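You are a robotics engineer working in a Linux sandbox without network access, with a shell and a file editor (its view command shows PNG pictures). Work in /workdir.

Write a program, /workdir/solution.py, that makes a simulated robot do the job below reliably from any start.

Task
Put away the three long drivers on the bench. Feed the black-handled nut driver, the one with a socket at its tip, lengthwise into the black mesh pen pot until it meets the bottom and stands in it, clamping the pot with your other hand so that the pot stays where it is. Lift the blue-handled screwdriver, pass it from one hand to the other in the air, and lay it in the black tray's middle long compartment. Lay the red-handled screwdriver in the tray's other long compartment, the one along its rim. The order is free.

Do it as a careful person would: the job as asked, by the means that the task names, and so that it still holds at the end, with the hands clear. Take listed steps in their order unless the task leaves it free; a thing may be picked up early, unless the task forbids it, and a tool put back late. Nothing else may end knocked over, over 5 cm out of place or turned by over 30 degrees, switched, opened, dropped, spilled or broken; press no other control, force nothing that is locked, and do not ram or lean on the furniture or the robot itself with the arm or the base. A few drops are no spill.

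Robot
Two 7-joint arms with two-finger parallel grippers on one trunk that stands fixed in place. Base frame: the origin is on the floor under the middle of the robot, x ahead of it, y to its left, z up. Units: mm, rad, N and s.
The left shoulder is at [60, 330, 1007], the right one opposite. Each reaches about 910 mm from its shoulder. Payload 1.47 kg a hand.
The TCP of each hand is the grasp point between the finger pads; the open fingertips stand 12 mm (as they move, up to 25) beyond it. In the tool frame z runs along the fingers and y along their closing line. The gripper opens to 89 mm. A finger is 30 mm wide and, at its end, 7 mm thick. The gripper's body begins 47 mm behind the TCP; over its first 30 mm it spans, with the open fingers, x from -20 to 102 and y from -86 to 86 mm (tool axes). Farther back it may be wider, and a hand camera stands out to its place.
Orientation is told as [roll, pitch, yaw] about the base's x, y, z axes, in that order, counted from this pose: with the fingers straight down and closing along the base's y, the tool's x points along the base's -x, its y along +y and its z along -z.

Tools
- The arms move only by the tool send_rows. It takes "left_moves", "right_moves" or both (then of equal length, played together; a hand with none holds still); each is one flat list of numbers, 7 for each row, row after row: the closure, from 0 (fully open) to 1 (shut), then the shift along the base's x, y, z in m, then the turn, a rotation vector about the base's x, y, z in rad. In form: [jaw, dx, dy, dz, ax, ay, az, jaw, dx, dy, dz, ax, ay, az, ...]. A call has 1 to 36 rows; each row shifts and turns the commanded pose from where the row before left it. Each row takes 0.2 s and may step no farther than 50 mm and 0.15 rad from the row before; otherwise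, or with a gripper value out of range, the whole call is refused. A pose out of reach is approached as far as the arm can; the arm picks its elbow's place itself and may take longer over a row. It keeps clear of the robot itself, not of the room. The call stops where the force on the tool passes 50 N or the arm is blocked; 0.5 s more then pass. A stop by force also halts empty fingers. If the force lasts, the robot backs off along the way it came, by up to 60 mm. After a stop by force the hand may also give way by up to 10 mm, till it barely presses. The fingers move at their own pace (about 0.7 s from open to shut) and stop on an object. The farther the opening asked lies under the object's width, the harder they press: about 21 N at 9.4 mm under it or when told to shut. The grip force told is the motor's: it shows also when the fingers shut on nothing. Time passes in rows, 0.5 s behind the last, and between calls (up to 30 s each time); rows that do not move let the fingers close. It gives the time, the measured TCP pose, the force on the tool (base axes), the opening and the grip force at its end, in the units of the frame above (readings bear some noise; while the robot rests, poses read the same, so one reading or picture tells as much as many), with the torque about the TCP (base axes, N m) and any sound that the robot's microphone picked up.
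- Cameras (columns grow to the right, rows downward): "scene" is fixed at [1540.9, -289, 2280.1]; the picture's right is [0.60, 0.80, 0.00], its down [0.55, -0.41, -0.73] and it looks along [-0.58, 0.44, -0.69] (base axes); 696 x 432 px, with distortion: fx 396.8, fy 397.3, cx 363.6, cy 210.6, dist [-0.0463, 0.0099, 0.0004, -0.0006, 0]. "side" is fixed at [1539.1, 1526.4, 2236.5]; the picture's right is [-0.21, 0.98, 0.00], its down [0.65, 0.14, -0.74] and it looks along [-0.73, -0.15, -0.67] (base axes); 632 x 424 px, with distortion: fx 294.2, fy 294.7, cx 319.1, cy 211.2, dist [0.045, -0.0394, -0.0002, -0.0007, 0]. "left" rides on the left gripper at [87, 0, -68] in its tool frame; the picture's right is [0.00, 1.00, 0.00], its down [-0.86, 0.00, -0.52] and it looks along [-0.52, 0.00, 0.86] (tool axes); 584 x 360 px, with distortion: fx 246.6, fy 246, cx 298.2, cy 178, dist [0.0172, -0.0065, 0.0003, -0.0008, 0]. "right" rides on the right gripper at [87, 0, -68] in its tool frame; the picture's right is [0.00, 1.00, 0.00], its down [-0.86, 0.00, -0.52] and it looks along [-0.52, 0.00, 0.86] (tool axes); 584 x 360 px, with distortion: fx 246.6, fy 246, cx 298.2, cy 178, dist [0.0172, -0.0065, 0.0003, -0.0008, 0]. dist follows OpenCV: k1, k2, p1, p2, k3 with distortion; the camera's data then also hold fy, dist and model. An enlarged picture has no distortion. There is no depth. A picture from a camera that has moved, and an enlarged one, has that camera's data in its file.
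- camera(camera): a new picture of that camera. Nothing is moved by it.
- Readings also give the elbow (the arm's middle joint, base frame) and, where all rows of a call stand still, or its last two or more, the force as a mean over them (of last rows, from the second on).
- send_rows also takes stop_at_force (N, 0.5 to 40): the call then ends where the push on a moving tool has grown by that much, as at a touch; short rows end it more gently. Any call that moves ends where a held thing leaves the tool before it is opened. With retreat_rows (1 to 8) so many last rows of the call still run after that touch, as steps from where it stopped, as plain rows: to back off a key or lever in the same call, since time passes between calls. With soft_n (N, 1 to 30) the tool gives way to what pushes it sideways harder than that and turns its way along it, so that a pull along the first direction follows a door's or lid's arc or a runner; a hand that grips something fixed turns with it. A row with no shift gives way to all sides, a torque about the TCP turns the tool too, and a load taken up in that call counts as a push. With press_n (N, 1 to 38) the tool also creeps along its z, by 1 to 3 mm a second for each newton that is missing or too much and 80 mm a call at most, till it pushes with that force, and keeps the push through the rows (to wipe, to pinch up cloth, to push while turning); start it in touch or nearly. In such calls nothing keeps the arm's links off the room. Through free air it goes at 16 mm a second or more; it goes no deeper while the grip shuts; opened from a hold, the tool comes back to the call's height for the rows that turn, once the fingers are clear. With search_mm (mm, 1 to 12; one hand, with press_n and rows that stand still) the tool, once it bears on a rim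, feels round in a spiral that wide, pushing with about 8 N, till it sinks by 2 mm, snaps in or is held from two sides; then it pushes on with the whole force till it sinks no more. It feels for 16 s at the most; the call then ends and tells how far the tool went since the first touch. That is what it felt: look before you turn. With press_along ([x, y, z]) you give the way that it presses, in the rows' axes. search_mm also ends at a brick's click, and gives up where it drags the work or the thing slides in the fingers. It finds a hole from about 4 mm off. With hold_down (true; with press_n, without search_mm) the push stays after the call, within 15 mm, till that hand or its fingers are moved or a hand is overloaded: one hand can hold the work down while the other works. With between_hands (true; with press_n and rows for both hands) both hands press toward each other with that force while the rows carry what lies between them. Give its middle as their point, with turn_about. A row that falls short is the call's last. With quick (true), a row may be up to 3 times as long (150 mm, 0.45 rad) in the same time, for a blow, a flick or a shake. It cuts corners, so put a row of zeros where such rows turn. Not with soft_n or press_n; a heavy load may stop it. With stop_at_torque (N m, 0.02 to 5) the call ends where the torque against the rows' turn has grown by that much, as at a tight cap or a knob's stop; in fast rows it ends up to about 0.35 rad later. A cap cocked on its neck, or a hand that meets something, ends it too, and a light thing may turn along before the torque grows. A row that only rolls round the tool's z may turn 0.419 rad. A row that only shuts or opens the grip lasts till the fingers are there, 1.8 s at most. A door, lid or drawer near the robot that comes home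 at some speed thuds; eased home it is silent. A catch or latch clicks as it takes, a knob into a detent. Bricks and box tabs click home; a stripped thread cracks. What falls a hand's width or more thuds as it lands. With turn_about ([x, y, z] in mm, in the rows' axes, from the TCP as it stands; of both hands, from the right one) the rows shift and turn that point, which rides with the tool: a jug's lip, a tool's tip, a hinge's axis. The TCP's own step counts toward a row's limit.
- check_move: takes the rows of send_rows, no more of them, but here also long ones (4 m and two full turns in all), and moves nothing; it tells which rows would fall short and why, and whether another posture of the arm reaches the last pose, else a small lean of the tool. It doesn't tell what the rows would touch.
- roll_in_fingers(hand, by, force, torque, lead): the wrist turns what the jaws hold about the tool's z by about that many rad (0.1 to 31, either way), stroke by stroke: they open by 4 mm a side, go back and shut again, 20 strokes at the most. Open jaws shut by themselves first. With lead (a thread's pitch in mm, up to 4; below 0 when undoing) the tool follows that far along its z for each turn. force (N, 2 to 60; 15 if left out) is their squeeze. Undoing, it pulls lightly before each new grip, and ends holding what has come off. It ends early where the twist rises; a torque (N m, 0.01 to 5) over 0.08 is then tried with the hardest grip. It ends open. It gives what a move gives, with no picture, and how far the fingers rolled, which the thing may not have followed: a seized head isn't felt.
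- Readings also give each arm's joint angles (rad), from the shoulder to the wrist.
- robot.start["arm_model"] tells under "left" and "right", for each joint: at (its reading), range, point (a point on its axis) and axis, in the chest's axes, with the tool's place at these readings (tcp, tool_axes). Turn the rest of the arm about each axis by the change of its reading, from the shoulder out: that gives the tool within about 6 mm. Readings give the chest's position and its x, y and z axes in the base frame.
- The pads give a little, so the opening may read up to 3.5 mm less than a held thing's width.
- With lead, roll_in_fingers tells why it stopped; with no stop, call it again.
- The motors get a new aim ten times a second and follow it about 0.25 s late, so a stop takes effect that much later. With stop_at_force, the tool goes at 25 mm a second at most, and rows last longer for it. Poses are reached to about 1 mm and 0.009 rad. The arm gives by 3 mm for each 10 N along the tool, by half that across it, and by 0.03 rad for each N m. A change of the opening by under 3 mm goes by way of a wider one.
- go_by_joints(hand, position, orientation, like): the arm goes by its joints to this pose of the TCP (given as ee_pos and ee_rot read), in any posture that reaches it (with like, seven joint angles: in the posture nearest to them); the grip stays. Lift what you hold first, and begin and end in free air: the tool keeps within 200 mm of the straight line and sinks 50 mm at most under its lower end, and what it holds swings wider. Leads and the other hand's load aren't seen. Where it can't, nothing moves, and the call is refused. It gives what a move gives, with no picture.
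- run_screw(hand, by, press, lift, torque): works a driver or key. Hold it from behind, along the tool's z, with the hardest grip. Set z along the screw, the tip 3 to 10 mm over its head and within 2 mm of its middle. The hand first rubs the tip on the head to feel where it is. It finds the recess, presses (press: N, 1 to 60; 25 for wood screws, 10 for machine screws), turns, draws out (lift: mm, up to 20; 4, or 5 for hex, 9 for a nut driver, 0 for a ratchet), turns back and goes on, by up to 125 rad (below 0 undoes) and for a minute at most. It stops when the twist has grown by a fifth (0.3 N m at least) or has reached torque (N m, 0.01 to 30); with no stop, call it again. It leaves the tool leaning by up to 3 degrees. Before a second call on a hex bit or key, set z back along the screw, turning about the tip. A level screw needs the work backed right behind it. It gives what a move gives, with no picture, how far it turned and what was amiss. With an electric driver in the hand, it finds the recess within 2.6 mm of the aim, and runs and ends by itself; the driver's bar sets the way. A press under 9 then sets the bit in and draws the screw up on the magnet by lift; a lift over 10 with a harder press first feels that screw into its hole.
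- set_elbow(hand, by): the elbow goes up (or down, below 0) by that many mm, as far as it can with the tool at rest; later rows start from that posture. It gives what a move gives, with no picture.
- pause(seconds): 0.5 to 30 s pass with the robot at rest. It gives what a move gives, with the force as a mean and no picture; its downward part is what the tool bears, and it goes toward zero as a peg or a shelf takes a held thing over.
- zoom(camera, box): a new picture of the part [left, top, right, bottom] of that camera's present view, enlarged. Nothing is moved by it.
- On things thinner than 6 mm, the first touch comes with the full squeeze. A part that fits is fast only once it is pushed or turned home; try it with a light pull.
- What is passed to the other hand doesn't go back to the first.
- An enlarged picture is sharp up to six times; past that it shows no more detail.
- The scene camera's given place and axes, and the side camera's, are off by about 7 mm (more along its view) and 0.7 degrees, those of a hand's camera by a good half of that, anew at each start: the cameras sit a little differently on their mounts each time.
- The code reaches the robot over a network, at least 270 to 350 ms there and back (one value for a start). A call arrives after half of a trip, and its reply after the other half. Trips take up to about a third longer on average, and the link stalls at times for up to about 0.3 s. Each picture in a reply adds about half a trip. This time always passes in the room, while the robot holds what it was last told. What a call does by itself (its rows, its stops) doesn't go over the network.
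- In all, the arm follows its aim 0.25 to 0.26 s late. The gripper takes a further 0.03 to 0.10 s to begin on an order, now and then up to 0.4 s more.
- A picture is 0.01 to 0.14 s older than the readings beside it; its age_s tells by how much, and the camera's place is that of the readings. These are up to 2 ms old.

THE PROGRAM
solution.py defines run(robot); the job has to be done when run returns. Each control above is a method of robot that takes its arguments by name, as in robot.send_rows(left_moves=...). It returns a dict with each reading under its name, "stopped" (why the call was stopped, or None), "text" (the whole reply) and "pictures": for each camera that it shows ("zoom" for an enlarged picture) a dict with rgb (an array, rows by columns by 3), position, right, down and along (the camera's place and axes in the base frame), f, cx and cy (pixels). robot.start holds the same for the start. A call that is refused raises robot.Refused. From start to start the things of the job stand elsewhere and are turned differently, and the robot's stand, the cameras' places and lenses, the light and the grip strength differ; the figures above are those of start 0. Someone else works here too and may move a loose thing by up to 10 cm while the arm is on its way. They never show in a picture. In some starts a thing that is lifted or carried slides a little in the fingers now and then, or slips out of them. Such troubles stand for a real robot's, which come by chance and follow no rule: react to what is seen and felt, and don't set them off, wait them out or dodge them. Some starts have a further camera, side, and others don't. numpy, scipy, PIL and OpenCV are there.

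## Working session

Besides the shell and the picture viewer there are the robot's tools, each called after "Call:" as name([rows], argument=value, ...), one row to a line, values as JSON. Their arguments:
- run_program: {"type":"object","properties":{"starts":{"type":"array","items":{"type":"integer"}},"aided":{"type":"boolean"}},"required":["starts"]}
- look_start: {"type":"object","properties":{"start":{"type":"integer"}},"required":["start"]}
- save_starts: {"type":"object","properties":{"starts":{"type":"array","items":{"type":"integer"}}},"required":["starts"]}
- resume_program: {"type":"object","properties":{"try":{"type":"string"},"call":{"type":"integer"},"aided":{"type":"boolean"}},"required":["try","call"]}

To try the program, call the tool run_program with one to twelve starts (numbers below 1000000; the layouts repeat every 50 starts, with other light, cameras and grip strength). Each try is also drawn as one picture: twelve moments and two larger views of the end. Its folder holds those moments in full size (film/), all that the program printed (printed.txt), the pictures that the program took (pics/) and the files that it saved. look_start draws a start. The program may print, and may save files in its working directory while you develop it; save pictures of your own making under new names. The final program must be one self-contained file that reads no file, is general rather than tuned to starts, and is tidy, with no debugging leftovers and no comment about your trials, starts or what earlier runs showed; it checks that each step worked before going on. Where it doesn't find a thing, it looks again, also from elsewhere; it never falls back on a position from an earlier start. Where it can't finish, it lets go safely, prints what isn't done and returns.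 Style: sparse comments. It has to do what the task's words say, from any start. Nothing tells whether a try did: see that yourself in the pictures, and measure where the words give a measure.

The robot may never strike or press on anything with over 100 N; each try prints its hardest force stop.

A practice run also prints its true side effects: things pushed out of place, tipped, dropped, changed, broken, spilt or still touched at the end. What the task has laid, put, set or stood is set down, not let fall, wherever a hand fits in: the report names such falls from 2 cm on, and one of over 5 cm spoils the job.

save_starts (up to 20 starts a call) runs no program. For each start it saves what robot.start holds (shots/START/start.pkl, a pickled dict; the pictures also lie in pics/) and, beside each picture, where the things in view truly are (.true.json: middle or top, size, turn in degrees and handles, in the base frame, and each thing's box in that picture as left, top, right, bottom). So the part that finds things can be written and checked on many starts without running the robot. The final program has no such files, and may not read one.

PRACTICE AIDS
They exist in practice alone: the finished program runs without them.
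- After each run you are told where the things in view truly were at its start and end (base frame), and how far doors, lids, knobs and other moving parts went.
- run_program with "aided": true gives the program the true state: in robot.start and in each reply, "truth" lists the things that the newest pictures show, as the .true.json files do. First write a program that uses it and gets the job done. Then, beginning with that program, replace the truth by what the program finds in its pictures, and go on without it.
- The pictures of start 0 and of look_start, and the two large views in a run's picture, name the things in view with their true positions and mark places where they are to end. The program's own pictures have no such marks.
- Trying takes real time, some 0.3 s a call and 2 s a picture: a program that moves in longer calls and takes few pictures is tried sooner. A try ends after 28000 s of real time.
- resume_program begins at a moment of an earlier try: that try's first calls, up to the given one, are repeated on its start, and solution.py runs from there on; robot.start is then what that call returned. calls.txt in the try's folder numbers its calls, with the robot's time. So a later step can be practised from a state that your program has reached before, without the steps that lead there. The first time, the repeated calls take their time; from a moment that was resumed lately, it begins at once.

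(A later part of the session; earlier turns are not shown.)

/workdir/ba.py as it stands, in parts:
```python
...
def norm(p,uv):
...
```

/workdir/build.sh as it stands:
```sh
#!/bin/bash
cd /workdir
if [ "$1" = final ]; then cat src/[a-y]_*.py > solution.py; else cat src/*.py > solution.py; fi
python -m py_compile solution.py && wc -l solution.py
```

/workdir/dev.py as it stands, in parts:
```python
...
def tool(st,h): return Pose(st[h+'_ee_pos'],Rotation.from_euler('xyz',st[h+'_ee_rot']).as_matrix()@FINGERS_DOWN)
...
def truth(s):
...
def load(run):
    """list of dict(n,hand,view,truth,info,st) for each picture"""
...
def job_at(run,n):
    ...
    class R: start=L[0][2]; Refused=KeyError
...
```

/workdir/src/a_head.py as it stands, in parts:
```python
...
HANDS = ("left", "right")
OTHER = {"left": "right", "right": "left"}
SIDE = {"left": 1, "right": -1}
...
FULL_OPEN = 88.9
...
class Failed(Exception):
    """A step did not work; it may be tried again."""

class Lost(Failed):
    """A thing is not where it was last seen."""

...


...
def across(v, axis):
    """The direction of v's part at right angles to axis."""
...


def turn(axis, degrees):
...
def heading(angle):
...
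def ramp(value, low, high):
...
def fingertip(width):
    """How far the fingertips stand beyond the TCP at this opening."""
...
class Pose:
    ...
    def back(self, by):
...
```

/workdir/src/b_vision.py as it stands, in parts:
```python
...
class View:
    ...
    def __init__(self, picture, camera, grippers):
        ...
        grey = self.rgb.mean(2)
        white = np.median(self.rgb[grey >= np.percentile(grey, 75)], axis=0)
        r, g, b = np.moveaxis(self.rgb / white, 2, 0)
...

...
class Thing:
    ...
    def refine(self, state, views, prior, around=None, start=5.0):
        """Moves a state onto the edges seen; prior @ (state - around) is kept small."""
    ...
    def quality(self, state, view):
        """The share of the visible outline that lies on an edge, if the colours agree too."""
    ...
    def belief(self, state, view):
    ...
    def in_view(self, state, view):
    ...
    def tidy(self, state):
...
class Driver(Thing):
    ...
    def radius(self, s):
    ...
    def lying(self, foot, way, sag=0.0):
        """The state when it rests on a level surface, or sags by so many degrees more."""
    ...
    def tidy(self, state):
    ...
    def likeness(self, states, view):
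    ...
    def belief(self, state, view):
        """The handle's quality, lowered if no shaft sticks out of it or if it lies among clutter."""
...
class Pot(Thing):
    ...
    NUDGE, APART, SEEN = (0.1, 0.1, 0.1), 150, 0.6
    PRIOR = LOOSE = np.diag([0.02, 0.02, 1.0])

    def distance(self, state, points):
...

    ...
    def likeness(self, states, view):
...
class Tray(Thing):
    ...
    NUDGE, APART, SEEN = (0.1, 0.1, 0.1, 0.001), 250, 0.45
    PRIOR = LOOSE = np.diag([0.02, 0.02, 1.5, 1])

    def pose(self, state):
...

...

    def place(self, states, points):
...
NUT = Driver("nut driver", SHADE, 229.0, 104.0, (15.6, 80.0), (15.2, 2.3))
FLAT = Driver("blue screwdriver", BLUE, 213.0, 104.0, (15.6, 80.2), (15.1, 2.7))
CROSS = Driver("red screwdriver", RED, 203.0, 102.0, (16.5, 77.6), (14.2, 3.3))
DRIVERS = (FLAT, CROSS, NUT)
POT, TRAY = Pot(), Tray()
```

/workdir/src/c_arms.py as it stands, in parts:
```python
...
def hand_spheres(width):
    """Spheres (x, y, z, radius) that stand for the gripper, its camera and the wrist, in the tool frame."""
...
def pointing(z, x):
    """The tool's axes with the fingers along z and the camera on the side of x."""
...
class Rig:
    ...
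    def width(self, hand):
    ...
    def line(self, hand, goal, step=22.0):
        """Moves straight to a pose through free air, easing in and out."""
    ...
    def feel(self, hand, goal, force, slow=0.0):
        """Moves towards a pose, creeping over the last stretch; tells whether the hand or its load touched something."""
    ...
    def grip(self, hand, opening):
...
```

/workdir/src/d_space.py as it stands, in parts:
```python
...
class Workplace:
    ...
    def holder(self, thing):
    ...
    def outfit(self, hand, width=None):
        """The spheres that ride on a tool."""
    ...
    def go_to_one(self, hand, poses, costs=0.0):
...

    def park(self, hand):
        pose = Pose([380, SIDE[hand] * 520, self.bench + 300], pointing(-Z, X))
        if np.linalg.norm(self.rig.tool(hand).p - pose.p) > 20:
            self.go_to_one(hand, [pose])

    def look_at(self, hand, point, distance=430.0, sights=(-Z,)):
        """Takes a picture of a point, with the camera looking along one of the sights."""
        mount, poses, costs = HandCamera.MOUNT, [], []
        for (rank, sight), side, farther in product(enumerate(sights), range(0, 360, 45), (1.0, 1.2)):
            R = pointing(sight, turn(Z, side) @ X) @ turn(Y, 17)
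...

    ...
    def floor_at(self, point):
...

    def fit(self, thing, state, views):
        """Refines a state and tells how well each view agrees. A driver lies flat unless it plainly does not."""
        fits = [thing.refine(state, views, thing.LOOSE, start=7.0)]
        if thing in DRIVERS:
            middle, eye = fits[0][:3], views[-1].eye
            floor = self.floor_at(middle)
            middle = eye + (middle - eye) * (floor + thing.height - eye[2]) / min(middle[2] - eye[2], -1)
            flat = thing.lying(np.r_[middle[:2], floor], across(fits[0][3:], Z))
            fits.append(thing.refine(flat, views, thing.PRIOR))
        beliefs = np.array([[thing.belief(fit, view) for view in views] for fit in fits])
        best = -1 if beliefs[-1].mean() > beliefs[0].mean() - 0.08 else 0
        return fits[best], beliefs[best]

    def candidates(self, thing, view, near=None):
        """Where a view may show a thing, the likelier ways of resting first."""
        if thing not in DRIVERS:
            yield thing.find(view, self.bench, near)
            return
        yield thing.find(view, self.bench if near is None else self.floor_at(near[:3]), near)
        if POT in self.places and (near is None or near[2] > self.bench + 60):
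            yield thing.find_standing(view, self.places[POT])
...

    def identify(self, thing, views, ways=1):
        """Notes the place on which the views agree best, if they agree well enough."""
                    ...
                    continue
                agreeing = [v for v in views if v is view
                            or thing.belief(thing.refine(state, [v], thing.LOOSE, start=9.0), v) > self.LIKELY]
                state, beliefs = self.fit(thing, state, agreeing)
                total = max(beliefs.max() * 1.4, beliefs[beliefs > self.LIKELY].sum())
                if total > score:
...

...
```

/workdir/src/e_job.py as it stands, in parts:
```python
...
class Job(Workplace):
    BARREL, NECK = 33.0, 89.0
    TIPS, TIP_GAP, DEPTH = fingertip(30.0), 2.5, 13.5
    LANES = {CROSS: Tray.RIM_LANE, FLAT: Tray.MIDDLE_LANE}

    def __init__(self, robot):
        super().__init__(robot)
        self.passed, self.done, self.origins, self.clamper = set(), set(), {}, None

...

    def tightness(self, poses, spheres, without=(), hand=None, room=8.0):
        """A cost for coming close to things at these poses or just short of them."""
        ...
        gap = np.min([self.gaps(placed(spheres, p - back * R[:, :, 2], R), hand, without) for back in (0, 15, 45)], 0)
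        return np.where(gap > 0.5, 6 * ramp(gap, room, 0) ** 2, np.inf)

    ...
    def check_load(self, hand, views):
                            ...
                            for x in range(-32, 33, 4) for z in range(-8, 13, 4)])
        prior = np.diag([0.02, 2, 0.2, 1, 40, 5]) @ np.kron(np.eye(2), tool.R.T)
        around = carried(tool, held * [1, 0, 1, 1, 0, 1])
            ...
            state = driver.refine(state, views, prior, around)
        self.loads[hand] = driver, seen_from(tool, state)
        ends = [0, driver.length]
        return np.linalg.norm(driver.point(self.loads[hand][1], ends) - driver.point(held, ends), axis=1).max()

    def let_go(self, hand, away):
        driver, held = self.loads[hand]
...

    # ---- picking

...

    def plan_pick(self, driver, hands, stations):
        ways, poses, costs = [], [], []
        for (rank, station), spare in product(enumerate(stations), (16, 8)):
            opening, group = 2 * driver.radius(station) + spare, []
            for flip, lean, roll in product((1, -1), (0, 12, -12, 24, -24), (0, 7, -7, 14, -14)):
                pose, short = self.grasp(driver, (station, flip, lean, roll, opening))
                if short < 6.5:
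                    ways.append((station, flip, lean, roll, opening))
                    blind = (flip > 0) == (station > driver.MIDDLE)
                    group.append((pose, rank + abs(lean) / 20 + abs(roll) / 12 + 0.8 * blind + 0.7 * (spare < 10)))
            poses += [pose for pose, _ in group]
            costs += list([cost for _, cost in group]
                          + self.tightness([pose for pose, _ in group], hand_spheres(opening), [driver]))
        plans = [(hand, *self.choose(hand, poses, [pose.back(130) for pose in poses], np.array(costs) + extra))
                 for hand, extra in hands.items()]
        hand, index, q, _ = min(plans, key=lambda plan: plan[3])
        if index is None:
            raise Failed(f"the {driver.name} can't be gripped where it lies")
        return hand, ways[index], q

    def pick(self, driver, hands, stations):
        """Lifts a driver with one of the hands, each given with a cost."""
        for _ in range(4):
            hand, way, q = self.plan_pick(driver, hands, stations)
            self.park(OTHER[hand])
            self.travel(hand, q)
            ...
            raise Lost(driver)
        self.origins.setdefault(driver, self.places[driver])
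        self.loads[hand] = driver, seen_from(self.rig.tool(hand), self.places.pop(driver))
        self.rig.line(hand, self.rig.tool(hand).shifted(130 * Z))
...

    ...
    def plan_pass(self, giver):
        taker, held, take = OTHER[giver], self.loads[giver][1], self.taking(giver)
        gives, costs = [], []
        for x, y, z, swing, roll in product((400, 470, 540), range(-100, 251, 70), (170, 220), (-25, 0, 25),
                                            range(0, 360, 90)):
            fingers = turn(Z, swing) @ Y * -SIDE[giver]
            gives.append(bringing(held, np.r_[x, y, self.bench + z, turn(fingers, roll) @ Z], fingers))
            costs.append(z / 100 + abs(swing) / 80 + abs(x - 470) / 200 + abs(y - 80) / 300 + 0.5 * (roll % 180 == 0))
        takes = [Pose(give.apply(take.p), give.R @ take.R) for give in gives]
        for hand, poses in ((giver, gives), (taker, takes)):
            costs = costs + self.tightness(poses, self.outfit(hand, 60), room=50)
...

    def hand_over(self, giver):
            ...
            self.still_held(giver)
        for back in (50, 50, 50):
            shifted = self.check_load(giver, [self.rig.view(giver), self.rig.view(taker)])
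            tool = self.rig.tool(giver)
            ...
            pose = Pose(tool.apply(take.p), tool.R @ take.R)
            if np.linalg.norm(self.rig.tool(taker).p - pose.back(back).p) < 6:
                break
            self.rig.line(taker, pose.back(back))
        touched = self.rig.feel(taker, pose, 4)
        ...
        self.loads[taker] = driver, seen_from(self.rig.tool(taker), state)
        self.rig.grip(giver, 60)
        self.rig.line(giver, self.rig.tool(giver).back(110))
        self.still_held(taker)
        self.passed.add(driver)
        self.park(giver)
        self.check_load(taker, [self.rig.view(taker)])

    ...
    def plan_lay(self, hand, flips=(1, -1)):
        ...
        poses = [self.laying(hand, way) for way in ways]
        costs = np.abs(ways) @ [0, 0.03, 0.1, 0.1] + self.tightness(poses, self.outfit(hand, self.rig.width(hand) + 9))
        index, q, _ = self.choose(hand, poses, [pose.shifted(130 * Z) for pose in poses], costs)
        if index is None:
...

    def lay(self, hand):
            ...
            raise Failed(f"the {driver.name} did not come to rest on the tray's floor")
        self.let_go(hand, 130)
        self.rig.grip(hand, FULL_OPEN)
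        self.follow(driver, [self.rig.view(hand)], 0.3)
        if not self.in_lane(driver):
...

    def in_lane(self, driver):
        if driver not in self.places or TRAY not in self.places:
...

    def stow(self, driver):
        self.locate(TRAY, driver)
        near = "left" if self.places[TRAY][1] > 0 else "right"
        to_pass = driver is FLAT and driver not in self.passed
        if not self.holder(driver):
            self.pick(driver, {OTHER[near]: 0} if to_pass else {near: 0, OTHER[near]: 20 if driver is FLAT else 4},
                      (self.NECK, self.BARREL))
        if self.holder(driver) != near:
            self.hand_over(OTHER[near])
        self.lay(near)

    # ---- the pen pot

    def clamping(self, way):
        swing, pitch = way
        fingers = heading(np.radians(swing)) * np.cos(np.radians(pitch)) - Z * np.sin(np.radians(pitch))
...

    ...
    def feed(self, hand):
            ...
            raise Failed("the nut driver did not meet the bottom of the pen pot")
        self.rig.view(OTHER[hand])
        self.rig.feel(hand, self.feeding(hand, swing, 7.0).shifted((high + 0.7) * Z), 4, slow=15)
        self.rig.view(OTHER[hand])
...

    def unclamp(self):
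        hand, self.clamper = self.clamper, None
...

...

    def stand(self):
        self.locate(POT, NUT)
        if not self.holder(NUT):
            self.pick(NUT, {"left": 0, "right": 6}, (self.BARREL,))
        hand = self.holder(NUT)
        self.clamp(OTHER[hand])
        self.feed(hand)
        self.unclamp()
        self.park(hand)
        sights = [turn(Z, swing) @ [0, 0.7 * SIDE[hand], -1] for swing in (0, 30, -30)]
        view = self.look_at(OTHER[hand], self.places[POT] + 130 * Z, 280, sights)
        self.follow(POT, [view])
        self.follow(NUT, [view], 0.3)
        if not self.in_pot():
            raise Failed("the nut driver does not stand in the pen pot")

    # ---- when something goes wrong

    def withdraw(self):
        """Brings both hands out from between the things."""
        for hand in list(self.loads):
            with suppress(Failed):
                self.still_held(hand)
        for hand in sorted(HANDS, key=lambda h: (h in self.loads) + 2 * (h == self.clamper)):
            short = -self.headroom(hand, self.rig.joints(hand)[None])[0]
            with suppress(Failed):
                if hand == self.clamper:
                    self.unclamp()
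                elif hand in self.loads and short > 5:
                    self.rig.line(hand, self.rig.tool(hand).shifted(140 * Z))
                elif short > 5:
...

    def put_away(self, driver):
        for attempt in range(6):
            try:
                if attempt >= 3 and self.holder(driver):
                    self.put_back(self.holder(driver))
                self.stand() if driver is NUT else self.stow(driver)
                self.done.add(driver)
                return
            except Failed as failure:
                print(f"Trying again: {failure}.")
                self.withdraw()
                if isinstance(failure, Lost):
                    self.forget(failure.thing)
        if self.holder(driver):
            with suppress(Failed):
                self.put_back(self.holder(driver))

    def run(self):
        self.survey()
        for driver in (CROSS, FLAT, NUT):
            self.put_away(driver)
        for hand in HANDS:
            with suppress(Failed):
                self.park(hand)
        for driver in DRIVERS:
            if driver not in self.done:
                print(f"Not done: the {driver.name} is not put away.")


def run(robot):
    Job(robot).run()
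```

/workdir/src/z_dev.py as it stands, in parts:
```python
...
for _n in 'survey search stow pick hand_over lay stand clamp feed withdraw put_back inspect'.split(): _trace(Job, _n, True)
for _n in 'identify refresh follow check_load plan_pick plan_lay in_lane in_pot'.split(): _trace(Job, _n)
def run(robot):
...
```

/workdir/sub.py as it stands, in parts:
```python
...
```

View /workdir/v/a.png

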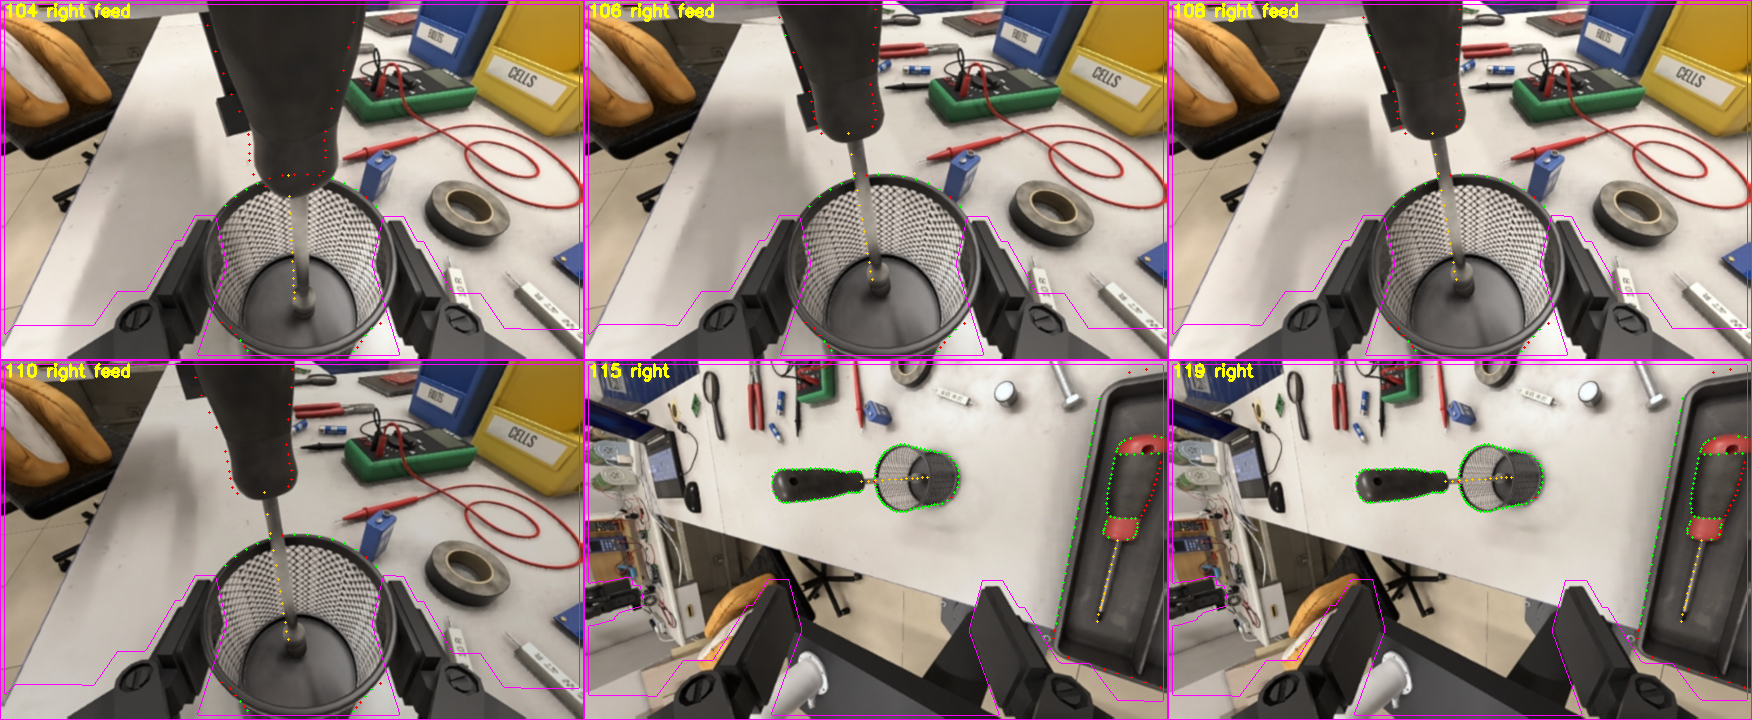

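```bash
cd /workdir && python - <<'E'
from sub import *
sub(V,"white = np.median(self.rgb[grey >= np.percentile(grey, 75)], axis=0)","white = np.median(self.rgb[grey >= np.percentile(grey, 75)], axis=0) + 0.5")
sub(V,"""    PRIOR = LOOSE = np.diag([0.02, 0.02, 1.0])
""","""    PRIOR, LOOSE = np.diag([0.02, 0.02, 1.0]), np.diag([0.02, 0.02, 0.05])
    height = 0.0
""")
sub(V,"""    PRIOR = LOOSE = np.diag([0.02, 0.02, 1.5, 1])
""","""    PRIOR, LOOSE = np.diag([0.02, 0.02, 1.5, 1]), np.diag([0.02, 0.02, 0.05, 1])
    height = 0.0
""")
between(S,"    def fit(self","    def candidates(",'''    def fit(self, thing, state, views):
        """Refines a state and tells how well each view agrees. A driver lies flat unless it plainly does not."""
        if thing in DRIVERS:
            free = thing.refine(state, views, thing.LOOSE, start=7.0)
            middle, eye, floor = free[:3], views[-1].eye, self.floor_at(free[:3])
            middle = eye + (middle - eye) * (floor + thing.height - eye[2]) / min(middle[2] - eye[2], -1)
            flat = thing.lying(np.r_[middle[:2], floor], across(free[3:], Z))
            fits = [free, thing.refine(flat, views, thing.PRIOR)]
        else:
            fits = [thing.refine(np.r_[state[:2], self.bench, state[3:]], views, thing.PRIOR, start=7.0)]
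        beliefs = np.array([[thing.belief(fit, view) for view in views] for fit in fits])
        best = -1 if beliefs[-1].mean() > beliefs[0].mean() - 0.08 else 0
        return fits[best], beliefs[best]

    def showing(self, thing, state, views):
        """The views that show a thing near this state."""
        return [view for view in views
                if thing.belief(thing.refine(state, [view], thing.PRIOR, start=9.0), view) > self.LIKELY]

''')
sub(S,'''                agreeing = [v for v in views if v is view
                            or thing.belief(thing.refine(state, [v], thing.LOOSE, start=9.0), v) > self.LIKELY]
                state, beliefs = self.fit(thing, state, agreeing)
''','''                others = self.showing(thing, state, [v for v in views if v is not view])
                state, beliefs = self.fit(thing, state, others + [view])
''')
between(S,"    def park(self","    def look_at(",'''    def park(self, hand):
        """Takes a hand out of the other's way; one with a load stays low over the bench."""
        spot = [560, 400, 170] if hand in self.loads else [380, 520, 300]
        spot = np.multiply(spot, [1, SIDE[hand], 1]) + self.bench * Z
        if np.linalg.norm(self.rig.tool(hand).p - spot) > 20:
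            sides = (X, Y, -X, -Y) if hand in self.loads else (X,)
            self.go_to_one(hand, [Pose(spot, pointing(-Z, side)) for side in sides])

''')
s=open(S).read()
s+='''        heights = [thing.refine(state, showing, thing.LOOSE)[2] - thing.height for thing, state in self.places.items()
                   if len(showing := self.showing(thing, state, views)) > 1]
        if len(heights) > 2:
            self.bench = float(np.median(heights))
'''
open(S,'w').write(s)

# ---- job
sub(J,"self.passed, self.done, self.origins, self.clamper = set(), set(), {}, None","self.passed, self.set_down, self.origins, self.clamper = set(), set(), {}, None")
sub(J,'''    def tightness(self, poses, spheres, without=(), hand=None, room=8.0):''','''    def tightness(self, poses, spheres, without=(), hand=None, room=8.0, least=0.5):''')
sub(J,"np.where(gap > 0.5, 6 * ramp(gap, room, 0) ** 2, np.inf)","np.where(gap > least, 6 * (np.maximum(room - gap, 0) / room) ** 2, np.inf)")
sub(J,"np.diag([0.02, 2, 0.2, 1, 40, 5])","np.diag([0.02, 8, 0.2, 1, 400, 15])")
sub(J,'''        self.loads[hand] = driver, seen_from(tool, state)
''','''        self.loads[hand] = driver, driver.tidy(seen_from(tool, state) * [1, 0, 1, 1, 0, 1])
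''')
between(J,"    def let_go(","    # ---- picking",'''    def let_go(self, hand, spare, away):
        driver, held = self.loads[hand]
        self.rig.grip(hand, self.rig.width(hand) + spare)
        self.places[driver] = carried(self.rig.tool(hand), held)
        del self.loads[hand]
        self.rig.line(hand, self.rig.tool(hand).shifted(away))

''')
between(J,"    def plan_pick(","    def pick(",'''    def plan_pick(self, driver, hands, stations):
        upright = abs(self.places[driver][5]) > 0.7
        angles = (list(product((0,), range(0, 360, 30))) if upright else
                  list(product((0, 12, -12, 24, -24), (0, 7, -7, 14, -14))))
        ways, poses, costs = [], [], []
        for (rank, station), spare in product(enumerate(stations), (30,) if upright else (16, 8)):
            opening, group = 2 * driver.radius(station) + spare, []
            for flip, (lean, roll) in product((1, -1), angles):
                pose, short = self.grasp(driver, (station, flip, lean, roll, opening))
                if short < 6.5:
                    ways.append((station, flip, lean, roll, opening))
                    blind = (flip > 0) == (station > driver.MIDDLE)
                    askew = 3 * pose.R[2, 2] if upright else abs(lean) / 20 + abs(roll) / 12
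                    group.append((pose, rank + askew + 0.8 * blind + 0.7 * (spare < 10)))
            poses += [pose for pose, _ in group]
            costs += list([cost for _, cost in group]
                          + self.tightness([pose for pose, _ in group], hand_spheres(opening), [driver], least=-1))
        plans = [(hand, *self.choose(hand, poses, [pose.back(130) for pose in poses], np.array(costs) + extra))
                 for hand, extra in hands.items()]
        hand, index, q, _ = min(plans, key=lambda plan: plan[3])
        if index is None:
            raise Failed(f"the {driver.name} can't be gripped where it lies")
        return hand, ways[index], q

''')
sub(J,'''        self.origins.setdefault(driver, self.places[driver])
''','''        self.set_down.discard(driver)
        self.origins.setdefault(driver, self.places[driver])
''')
between(J,"        gives, costs = [], []","        takes = [Pose(",'''        gives, costs = [], []
        for x, y, z, swing, roll in product((-50, 10, 70), range(-100, 251, 70), (170, 220), (-25, 0, 25),
                                            range(0, 360, 90)):
            middle, fingers = np.array([self.places[TRAY][0] + x, y, self.bench + z]), turn(Z, swing) @ Y * -SIDE[giver]
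            over_pot = ramp(np.linalg.norm((middle - self.places[POT])[:2]), 220, 100) if POT in self.places else 0
            gives.append(bringing(held, np.r_[middle, turn(fingers, roll) @ Z], fingers))
            costs.append(z / 100 + abs(swing) / 80 + abs(x) / 150 + abs(y) / 400 + (roll % 180 == 0) + over_pot)
''')
sub(J,'''        for back in (50, 50, 50):
            shifted = self.check_load(''','''        for _ in range(3):
            self.check_load(''')
sub(J,'''pose.back(back).p) < 6:
                break
            self.rig.line(taker, pose.back(back))''','''pose.back(50).p) < 6:
                break
            self.rig.line(taker, pose.back(50))''')
sub(J,'''        self.rig.grip(giver, 60)
        self.rig.line(giver, self.rig.tool(giver).back(110))
        self.still_held(taker)
        self.passed.add(driver)
''','''        self.rig.grip(giver, 60)
        self.still_held(taker)
        self.passed.add(driver)
        self.rig.line(giver, self.rig.tool(giver).back(110))
        self.still_held(taker)
''')
sub(J,'''        costs = np.abs(ways) @ [0, 0.03, 0.1, 0.1] + self.tightness(poses, self.outfit(hand, self.rig.width(hand) + 9))
''','''        opened = self.outfit(hand, self.rig.width(hand) + self.SPARE)
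        costs = np.abs(ways) @ [0, 0.03, 0.1, 0.1] + self.tightness(poses, opened, least=-2.5)
''')
sub(J,"    TIPS, TIP_GAP, DEPTH = fingertip(30.0), 2.5, 13.5\n","    TIPS, TIP_GAP, DEPTH, SPARE = fingertip(30.0), 2.5, 13.5, 6.0\n")
between(J,"        self.let_go(hand, 130)\n        self.rig.grip(hand, FULL_OPEN)","    def in_lane(",'''        self.set_down.add(driver)
        self.let_go(hand, self.SPARE, -130 * self.rig.tool(hand).R[:, 2])
        self.rig.grip(hand, FULL_OPEN)

''')
between(J,"    def stow(","    # ---- the pen pot",'''    def stow(self, driver):
        near = "left" if self.places[TRAY][1] > 0 else "right"
        far = OTHER[near]
        if driver is FLAT and driver not in self.passed and not self.holder(driver):
            self.pick(driver, {far: 0}, (self.NECK, self.BARREL))
        elif not self.holder(driver):
            try:
                self.pick(driver, {near: 0}, (self.NECK, self.BARREL, self.MIDWAY))
            except OutOfReach:
                self.pick(driver, {far: 0}, (self.BARREL, self.NECK))
        if self.holder(driver) == far:
            self.hand_over(far)
        self.lay(near)

''')
sub(J,'''raise Failed(f"the {driver.name} can't be gripped where it lies")''','''raise OutOfReach(f"the {driver.name} can't be gripped where it lies")''')
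sub(J,"    BARREL, NECK = 33.0, 89.0\n","    BARREL, MIDWAY, NECK = 33.0, 55.0, 89.0\n")
sub(H,'''class Lost(Failed):''','''class OutOfReach(Failed):
    """No grip was found for this hand."""


class Lost(Failed):''')
between(J,"        self.rig.view(OTHER[hand])\n        self.rig.feel(hand, self.feeding(hand, swing, 7.0)","    def unclamp(",'''        self.rig.feel(hand, self.feeding(hand, swing, 6.0).shifted((high + 0.7) * Z), 4, slow=15)
        self.still_held(hand)
        self.set_down.add(NUT)
        self.let_go(hand, 36, 30 * Z - 140 * heading(np.radians(swing)))

''')
between(J,"    def stand(","    # ---- when something",'''    def stand(self):
        if not self.holder(NUT):
            self.pick(NUT, {"left": 0, "right": 0}, (self.BARREL, self.MIDWAY))
        hand = self.holder(NUT)
        if SIDE[hand] * (self.rig.tool(hand).p[1] - self.places[POT][1]) < 140:
            self.park(hand)
        self.clamp(OTHER[hand])
        self.feed(hand)
        self.unclamp()
        self.park(hand)

    # ---- checking

    def inspect(self, home, drivers):
        """Looks at the tray or the pot and at the drivers that should be in it."""
        hand = "left" if self.places[home][1] > 150 else "right"
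        self.park(OTHER[hand])
        self.rig.grip(hand, FULL_OPEN)
        if home is POT:
            sights = [turn(Z, swing) @ [0, -0.7 * SIDE[hand], -1] for swing in (-40, 40, 0)]
            view = self.look_at(hand, self.places[POT] + 130 * Z, 280, sights)
        else:
            view = self.look_at(hand, self.places[TRAY][:3], 300)
        for thing in (home, *drivers):
            self.follow(thing, [view], 0.3 if thing in DRIVERS else self.LIKELY)

    def in_place(self, driver):
        return driver in self.set_down and (self.in_pot() if driver is NUT else self.in_lane(driver))

''')
sub(J,"        self.let_go(hand, 130)\n\n    def put_away","        self.let_go(hand, 14, 130 * Z)\n\n    def put_away")
between(J,"    def put_away(","def run(robot)",'''    def put_away(self, driver):
        """Brings a driver to its place and looks that it is there; tells whether it is."""
        home, stuck = POT if driver is NUT else TRAY, 0
        for _ in range(8):
            try:
                self.locate(home, driver)
                if stuck >= 2 and self.holder(driver):
                    self.put_back(self.holder(driver))
                if not self.in_place(driver):
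                    self.stand() if driver is NUT else self.stow(driver)
                self.inspect(home, [driver])
                if self.in_place(driver):
                    return True
                print(f"Trying again: the {driver.name} is not in its place.")
            except (Failed, ValueError) as failure:
                print(f"Trying again: {failure}.")
                self.withdraw()
                stuck = (stuck + 1) * bool(self.holder(driver))
                if isinstance(failure, Lost):
                    self.forget(failure.thing)
        if self.holder(driver):
            with suppress(Failed):
                self.put_back(self.holder(driver))
        return False

    def run(self):
        self.survey()
        left_out = [driver for driver in (CROSS, FLAT, NUT) if not self.put_away(driver)]
        left_out = [driver for driver in (*left_out, CROSS, FLAT) if not self.put_away(driver)]
        for hand in HANDS:
            with suppress(Failed):
                self.park(hand)
        for driver in set(left_out):
            print(f"Not done: the {driver.name} is not put away.")


''')
sub(D,"'identify refresh follow check_load plan_pick plan_lay in_lane in_pot'","'identify refresh follow check_load plan_pick plan_lay in_place'")
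E
./build.sh; cat > t_x.py <<'E'
from dev import *
P=load('010')
T=truth(0)
for p in P:
    if p['n'] in (42,45,47,81,84,86):
        st=np.array([635.8,395.6,765.1,-0.055,-0.998,-0.04]); v=p['view']
        f=NUT.refine(st,[v],NUT.PRIOR)
        print(p['n'],NUT.in_view(st,v),NUT.likeness(f[None],v),NUT.quality(f,v),NUT.belief(f,v))
for run in ('010','008_start8','008_start3'):
    P=load(run); views=[p['view'] for p in P[:4]]
    j=job_at(run,0) if run=='010' else j
    j.places={}; j.bench=750.
    for th in (TRAY,POT,*DRIVERS): j.identify(th,views)
    print([ (len(sh:=j.showing(th,s,views)), round(th.refine(s,sh,th.LOOSE)[2]-th.height,1)) for th,s in j.places.items()])
E
python t_x.py
```

```text
1505 solution.py
42 True [1.] 0.8951766604468936 0.8951766490936279
45 True [1.] 0.9384019942510695 0.938401997089386
47 False [1.] 0.8478496415274483 0.8478496670722961
81 True [1.] 1.0 1.0
84 True [1.] 1.0 1.0
86 True [1.] 1.0 1.0
[(3, np.float64(749.2)), (4, np.float64(749.7)), (4, np.float64(748.6)), (4, np.float64(749.4)), (3, np.float64(748.0))]
[(2, np.float64(750.5)), (4, np.float64(748.4)), (2, np.float64(752.0)), (2, np.float64(747.6)), (3, np.float64(749.9))]
[(3, np.float64(749.9)), (4, np.float64(749.5)), (2, np.float64(750.4)), (2, np.float64(749.5)), (3, np.float64(749.9))]
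```

Call:
run_program(starts=[1,2,3,4,5,6], aided=true)

```text
start 1: the program ran to its end; ended at 269 s after 120 calls; force stops 0; side effects: none; picture: runs/014_start1/film.png
truly, at the start (base frame, mm): pen pot middle [443.0, -91.0, 799.0], turned -69.0 degrees; nut driver middle [530.0, 220.0, 765.0], turned 90.0 degrees; instrument stand middle [24.0, 2170.0, 1025.0], turned 0.0 degrees; flat screwdriver middle [391.0, 326.0, 765.0], turned -38.0 degrees; tool tray top [450.0, -316.0, 754.0], turned 0.0 degrees; cross screwdriver middle [336.0, -55.0, 765.0], turned 93.0 degrees; tool tray top [450.0, -243.0, 754.0], turned 0.0 degrees; tool tray middle [450.0, -320.0, 767.0], turned 0.0 degrees; bolt middle [600.0, -240.0, 759.0], turned 96.0 degrees; bolt middle [615.0, -165.0, 759.0], turned 25.0 degrees; wide capacitor middle [630.0, -290.0, 763.0], turned -10.0 degrees; tall capacitor middle [608.0, -110.0, 765.0], turned -90.0 degrees; block battery middle [610.0, 75.0, 774.0], turned 30.0 degrees; worn eraser middle [649.0, -350.0, 755.0], turned 40.0 degrees; spare rectifier board middle [650.0, -428.0, 770.0], turned 12.0 degrees; slim capacitor middle [685.0, -140.0, 762.0], turned -50.0 degrees
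truly, at the end (base frame, mm): pen pot middle [444.0, -91.0, 799.0], turned -69.0 degrees; nut driver middle [450.0, -52.0, 868.0], turned -100.0 degrees; instrument stand middle [24.0, 2170.0, 1025.0], turned 0.0 degrees; flat screwdriver middle [471.0, -315.0, 761.0], turned -1.0 degrees; tool tray top [450.0, -317.0, 754.0], turned 0.0 degrees; cross screwdriver middle [451.0, -247.0, 769.0], turned 0.0 degrees; tool tray top [450.0, -244.0, 754.0], turned 0.0 degrees; tool tray middle [450.0, -321.0, 767.0], turned 0.0 degrees; aa battery middle [611.0, 384.0, 757.0], turned 40.0 degrees; sponge middle [660.0, -530.0, 766.0]; spare rectifier board middle [650.0, -428.0, 770.0], turned 12.0 degrees; worn eraser middle [649.0, -350.0, 755.0], turned 40.0 degrees; pliers middle [710.0, 447.0, 758.0], turned -8.0 degrees; aa battery middle [671.0, 356.0, 757.0], turned -20.0 degrees; wide capacitor middle [630.0, -290.0, 763.0], turned -10.0 degrees
truly, parts that move: green multimeter dial turns from -90 (shut) to 90 (open) degrees: -90 at the start, -90 to -90 on the way, -90 at the end
Trying again: the red screwdriver is not where it was.

start 2: the program ran to its end; ended at 469 s after 205 calls; force stops 0; side effects: none; picture: runs/014_start2/film.png
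truly, at the start (base frame, mm): pen pot middle [555.0, -4.0, 799.0], turned 170.0 degrees; nut driver middle [563.0, 199.0, 765.0], turned -91.0 degrees; instrument stand middle [124.0, 2170.0, 1025.0], turned 0.0 degrees; flat screwdriver middle [547.0, 448.0, 765.0], turned 109.0 degrees; tool tray top [550.0, -316.0, 754.0], turned 0.0 degrees; cross screwdriver middle [480.0, 100.0, 765.0], turned 90.0 degrees; tool tray top [550.0, -243.0, 754.0], turned 0.0 degrees; tool tray middle [550.0, -320.0, 767.0], turned 0.0 degrees; bolt middle [700.0, -240.0, 759.0], turned 96.0 degrees
truly, at the end (base frame, mm): pen pot middle [555.0, -4.0, 799.0], turned 170.0 degrees; nut driver middle [584.0, 205.0, 763.0], turned -92.0 degrees; instrument stand middle [124.0, 2170.0, 1025.0], turned 0.0 degrees; flat screwdriver middle [528.0, -322.0, 762.0], turned -179.0 degrees; tool tray top [551.0, -316.0, 754.0], turned 0.0 degrees; cross screwdriver middle [555.0, -224.0, 769.0], turned 176.0 degrees; tool tray top [551.0, -243.0, 754.0], turned 0.0 degrees; tool tray middle [551.0, -320.0, 767.0], turned 0.0 degrees; aa battery middle [711.0, 384.0, 757.0], turned 40.0 degrees; black test prod middle [742.0, 300.0, 756.0], turned -5.0 degrees; block battery middle [710.0, 75.0, 774.0], turned 30.0 degrees; aa battery middle [771.0, 356.0, 757.0], turned -20.0 degrees; red test prod middle [742.0, 129.0, 756.0], turned 9.0 degrees
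truly, parts that move: green multimeter dial turns from -90 (shut) to 90 (open) degrees: -90 at the start, -90 to -90 on the way, -90 at the end; top bench drawer slides from 0 (shut) to 360 (open) mm: 0 at the start, 0 to 0 on the way, 0 at the end
Trying again: the red screwdriver has slipped out of the right hand.
Trying again: the tray is not where it was.
Trying again: the red screwdriver has slipped out of the right hand.
Trying again: the red screwdriver was not found.
Trying again: the red screwdriver was not found.
Trying again: the red screwdriver can't be gripped where it lies.
Trying again: the red screwdriver can't be gripped where it lies.
Trying again: the red screwdriver can't be gripped where it lies.
Trying again: the blue screwdriver did not come to rest on the tray's floor.
Trying again: the left hand did not get there (stopped in row 11 (left hand): the held thing left the tool; the commanded pose is now the measured one).
Trying again: the left hand did not get there (stopped in row 12 (left hand): the held thing left the tool; the commanded pose is now the measured one).
EXC IndexError('too many indices for array: array is 1-dimensional, but 3 were indexed')

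start 3: the program ran to its end; ended at 240 s after 108 calls; force stops 0; side effects: none; picture: runs/014_start3/film.png
truly, at the start (base frame, mm): pen pot middle [528.0, -32.0, 799.0], turned 29.0 degrees; nut driver middle [580.0, 220.0, 765.0], turned 90.0 degrees; instrument stand middle [74.0, 2170.0, 1025.0], turned 0.0 degrees; flat screwdriver middle [401.0, 423.0, 765.0], turned -81.0 degrees; tool tray top [500.0, -316.0, 754.0], turned 0.0 degrees; cross screwdriver middle [400.0, -69.0, 765.0], turned -106.0 degrees; tool tray top [500.0, -243.0, 754.0], turned 0.0 degrees; tool tray middle [500.0, -320.0, 767.0], turned 0.0 degrees; bolt middle [650.0, -240.0, 759.0], turned 96.0 degrees; wide capacitor middle [680.0, -290.0, 763.0], turned -10.0 degrees; bolt middle [665.0, -165.0, 759.0], turned 25.0 degrees; tall capacitor middle [658.0, -110.0, 765.0], turned -90.0 degrees; worn eraser middle [699.0, -350.0, 755.0], turned 40.0 degrees; spare rectifier board middle [700.0, -428.0, 770.0], turned 12.0 degrees
truly, at the end (base frame, mm): pen pot middle [527.0, -32.0, 799.0], turned 30.0 degrees; nut driver middle [527.0, 8.0, 868.0], turned -93.0 degrees; instrument stand middle [74.0, 2170.0, 1025.0], turned 0.0 degrees; flat screwdriver middle [517.0, -313.0, 761.0], turned 0.0 degrees; tool tray top [500.0, -316.0, 754.0], turned 0.0 degrees; cross screwdriver middle [502.0, -244.0, 769.0], turned -179.0 degrees; tool tray top [500.0, -243.0, 754.0], turned 0.0 degrees; tool tray middle [500.0, -320.0, 767.0], turned 0.0 degrees; aa battery middle [661.0, 384.0, 757.0], turned 40.0 degrees; spare rectifier board middle [700.0, -428.0, 770.0], turned 12.0 degrees; sponge middle [710.0, -530.0, 766.0]
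truly, parts that move: green multimeter dial turns from -90 (shut) to 90 (open) degrees: -90 at the start, -90 to -90 on the way, -90 at the end

start 4: the program ran to its end; ended at 293 s after 127 calls; force stops 0; side effects: none; picture: runs/014_start4/film.png
truly, at the start (base frame, mm): pen pot middle [521.0, -28.0, 799.0], turned 71.0 degrees; nut driver middle [580.0, 220.0, 765.0], turned 90.0 degrees; instrument stand middle [74.0, 2170.0, 1025.0], turned 0.0 degrees; flat screwdriver middle [445.0, 360.0, 765.0], turned -155.0 degrees; tool tray top [500.0, -316.0, 754.0], turned 0.0 degrees; cross screwdriver middle [398.0, 99.0, 765.0], turned 81.0 degrees; tool tray top [500.0, -243.0, 754.0], turned 0.0 degrees; tool tray middle [500.0, -320.0, 767.0], turned 0.0 degrees; bolt middle [650.0, -240.0, 759.0], turned 96.0 degrees; wide capacitor middle [680.0, -290.0, 763.0], turned -10.0 degrees; bolt middle [665.0, -165.0, 759.0], turned 25.0 degrees; tall capacitor middle [658.0, -110.0, 765.0], turned -90.0 degrees; block battery middle [660.0, 75.0, 774.0], turned 30.0 degrees; worn eraser middle [699.0, -350.0, 755.0], turned 40.0 degrees; spare rectifier board middle [700.0, -428.0, 770.0], turned 12.0 degrees
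truly, at the end (base frame, mm): pen pot middle [520.0, -28.0, 799.0], turned 72.0 degrees; nut driver middle [521.0, 10.0, 868.0], turned -84.0 degrees; instrument stand middle [74.0, 2170.0, 1025.0], turned 0.0 degrees; flat screwdriver middle [518.0, -313.0, 761.0], turned 1.0 degrees; tool tray top [500.0, -316.0, 754.0], turned 0.0 degrees; cross screwdriver middle [504.0, -253.0, 764.0], turned 179.0 degrees; tool tray top [500.0, -243.0, 754.0], turned 0.0 degrees; tool tray middle [500.0, -320.0, 767.0], turned 0.0 degrees; aa battery middle [661.0, 384.0, 757.0], turned 40.0 degrees; spare rectifier board middle [700.0, -428.0, 770.0], turned 12.0 degrees; sponge middle [710.0, -530.0, 766.0]
truly, parts that move: green multimeter dial turns from -90 (shut) to 90 (open) degrees: -90 at the start, -90 to -90 on the way, -90 at the end
Trying again: the right hand did not get there (stopped in row 12 (right hand): the held thing left the tool; the commanded pose is now the measured one).
Trying again: the tray is not where it was.
Trying again: the red screwdriver has slipped out of the right hand.
Trying again: the red screwdriver can't be gripped where it lies.
Trying again: the red screwdriver can't be gripped where it lies.
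Trying again: the red screwdriver can't be gripped where it lies.
Trying again: the red screwdriver can't be gripped where it lies.
Trying again: the red screwdriver can't be gripped where it lies.
Trying again: the fingers met something over the red screwdriver.
Trying again: the red screwdriver can't be gripped where it lies.
Trying again: the red screwdriver can't be gripped where it lies.
Trying again: the red screwdriver can't be gripped where it lies.
Trying again: the red screwdriver can't be gripped where it lies.
Trying again: the red screwdriver can't be gripped where it lies.
Trying again: the red screwdriver can't be gripped where it lies.
Trying again: the red screwdriver can't be gripped where it lies.
Trying again: the red screwdriver can't be gripped where it lies.
Trying again: the red screwdriver can't be gripped where it lies.
Trying again: the red screwdriver can't be gripped where it lies.
Trying again: the red screwdriver can't be gripped where it lies.
Trying again: the red screwdriver can't be gripped where it lies.
Trying again: the red screwdriver can't be gripped where it lies.
Trying again: the red screwdriver can't be gripped where it lies.
Trying again: the red screwdriver can't be gripped where it lies.
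Not done: the red screwdriver is not put away.

start 5: the program ran to its end; ended at 1467 s after 717 calls; force stops 0; side effects: screwdriver on the floor; screwdriver was dropped, not set down; cross screwdriver was let fall 72 cm into its place; picture: runs/014_start5/film.png
truly, at the start (base frame, mm): pen pot middle [559.0, -18.0, 799.0], turned 6.0 degrees; nut driver middle [580.0, 220.0, 765.0], turned 90.0 degrees; instrument stand middle [74.0, 2170.0, 1025.0], turned 0.0 degrees; flat screwdriver middle [500.0, 220.0, 765.0], turned 90.0 degrees; tool tray top [500.0, -316.0, 754.0], turned 0.0 degrees; cross screwdriver middle [402.0, 18.0, 765.0], turned -75.0 degrees; tool tray top [500.0, -243.0, 754.0], turned 0.0 degrees; tool tray middle [500.0, -320.0, 767.0], turned 0.0 degrees; block battery middle [660.0, 75.0, 774.0], turned 30.0 degrees; red test prod middle [692.0, 129.0, 756.0], turned 9.0 degrees; 10 ohm cement resistor middle [670.0, -40.0, 755.0], turned 65.0 degrees; black test prod middle [692.0, 300.0, 756.0], turned -5.0 degrees; insulating tape middle [725.0, 25.0, 759.0], turned 0.0 degrees; bolt middle [650.0, -240.0, 759.0], turned 96.0 degrees; green multimeter dial middle [775.0, 228.0, 787.0], turned to -90.0 degrees (shut -90.0, open 90.0); aa battery middle [661.0, 384.0, 757.0], turned 40.0 degrees
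truly, at the end (base frame, mm): pen pot middle [559.0, -18.0, 799.0], turned 6.0 degrees; nut driver middle [554.0, 23.0, 867.0], turned -85.0 degrees; instrument stand middle [74.0, 2170.0, 1025.0], turned 0.0 degrees; flat screwdriver middle [521.0, -319.0, 761.0], turned -2.0 degrees; tool tray top [500.0, -316.0, 754.0], turned 0.0 degrees; cross screwdriver middle [295.0, -38.0, 34.0], turned 148.0 degrees; tool tray top [500.0, -243.0, 754.0], turned 0.0 degrees; tool tray middle [500.0, -320.0, 767.0], turned 0.0 degrees; aa battery middle [661.0, 384.0, 757.0], turned 40.0 degrees; spare rectifier board middle [700.0, -428.0, 770.0], turned 12.0 degrees; sponge middle [710.0, -530.0, 766.0]
truly, parts that move: green multimeter dial turns from -90 (shut) to 90 (open) degrees: -90 at the start, -90 to -90 on the way, -90 at the end
Trying again: the tray is not where it was.
Trying again: the tray is not where it was.
Trying again: the tray is not where it was.
Trying again: the tray is not where it was.
Trying again: the red screwdriver is not where it was.
Trying again: the tray is not where it was.
Trying again: the tray is not where it was.
Trying again: the tray is not where it was.
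Trying again: the right hand did not get there (stopped in row 11 (right hand): the held thing left the tool; the commanded pose is now the measured one).
Trying again: the red screwdriver was not found.
Trying again: the red screwdriver was not found.
Trying again: the red screwdriver was not found.
Trying again: the red screwdriver was not found.
Trying again: the red screwdriver was not found.
Trying again: the red screwdriver was not found.
Trying again: the red screwdriver was not found.
Trying again: the red screwdriver was not found.
Trying again: the red screwdriver was not found.
Trying again: the red screwdriver was not found.
Trying again: the red screwdriver was not found.
Trying again: the red screwdriver was not found.
Trying again: the red screwdriver was not found.
Trying again: the red screwdriver was not found.
Trying again: the red screwdriver was not found.
Not done: the red screwdriver is not put away.

start 6: the program ran to its end; ended at 344 s after 153 calls; force stops 0; side effects: none; picture: runs/014_start6/film.png
truly, at the start (base frame, mm): pen pot middle [554.0, -153.0, 799.0], turned 93.0 degrees; nut driver middle [569.0, 91.0, 765.0], turned -95.0 degrees; instrument stand middle [74.0, 2120.0, 1025.0], turned 0.0 degrees; flat screwdriver middle [441.0, 304.0, 765.0], turned -103.0 degrees; tool tray top [500.0, -366.0, 754.0], turned 0.0 degrees; cross screwdriver middle [448.0, -4.0, 765.0], turned -55.0 degrees; tool tray top [500.0, -293.0, 754.0], turned 0.0 degrees; block battery middle [660.0, 25.0, 774.0], turned 30.0 degrees; tool tray middle [500.0, -370.0, 767.0], turned 0.0 degrees
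truly, at the end (base frame, mm): pen pot middle [554.0, -153.0, 799.0], turned 93.0 degrees; nut driver middle [547.0, -114.0, 867.0], turned -77.0 degrees; instrument stand middle [74.0, 2120.0, 1025.0], turned 0.0 degrees; flat screwdriver middle [515.0, -366.0, 762.0], turned 2.0 degrees; tool tray top [500.0, -366.0, 754.0], turned 0.0 degrees; cross screwdriver middle [514.0, -274.0, 762.0], turned 174.0 degrees; tool tray top [500.0, -293.0, 754.0], turned 0.0 degrees; tool tray middle [500.0, -369.0, 767.0], turned 0.0 degrees; spare rectifier board middle [700.0, -478.0, 770.0], turned 12.0 degrees; sponge middle [710.0, -580.0, 766.0]; aa battery middle [661.0, 334.0, 757.0], turned 40.0 degrees; worn eraser middle [699.0, -400.0, 755.0], turned 40.0 degrees
truly, parts that move: green multimeter dial turns from -90 (shut) to 90 (open) degrees: -90 at the start, -90 to -90 on the way, -90 at the end
Trying again: the tray is not where it was.
Trying again: the tray is not where it was.
Trying again: the red screwdriver is not where it was.
Trying again: the red screwdriver can't be gripped where it lies.
Trying again: the red screwdriver can't be gripped where it lies.
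Trying again: the red screwdriver can't be gripped where it lies.
Trying again: the red screwdriver can't be gripped where it lies.
Trying again: the red screwdriver can't be gripped where it lies.
Trying again: the left hand did not get there (stopped in row 11 (left hand): the held thing left the tool; the commanded pose is now the measured one).
Trying again: the red screwdriver can't be gripped where it lies.
Trying again: the red screwdriver can't be gripped where it lies.
Trying again: the red screwdriver can't be gripped where it lies.
Trying again: the red screwdriver can't be gripped where it lies.
Trying again: the red screwdriver can't be gripped where it lies.
Trying again: the red screwdriver can't be gripped where it lies.
Trying again: the red screwdriver can't be gripped where it lies.
Trying again: the red screwdriver can't be gripped where it lies.
Trying again: the red screwdriver can't be gripped where it lies.
Trying again: the red screwdriver can't be gripped where it lies.
Trying again: the red screwdriver can't be gripped where it lies.
Trying again: the red screwdriver can't be gripped where it lies.
Trying again: the red screwdriver can't be gripped where it lies.
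Trying again: the red screwdriver can't be gripped where it lies.
Trying again: the red screwdriver can't be gripped where it lies.
Trying again: the red screwdriver can't be gripped where it lies.
Not done: the red screwdriver is not put away.
```

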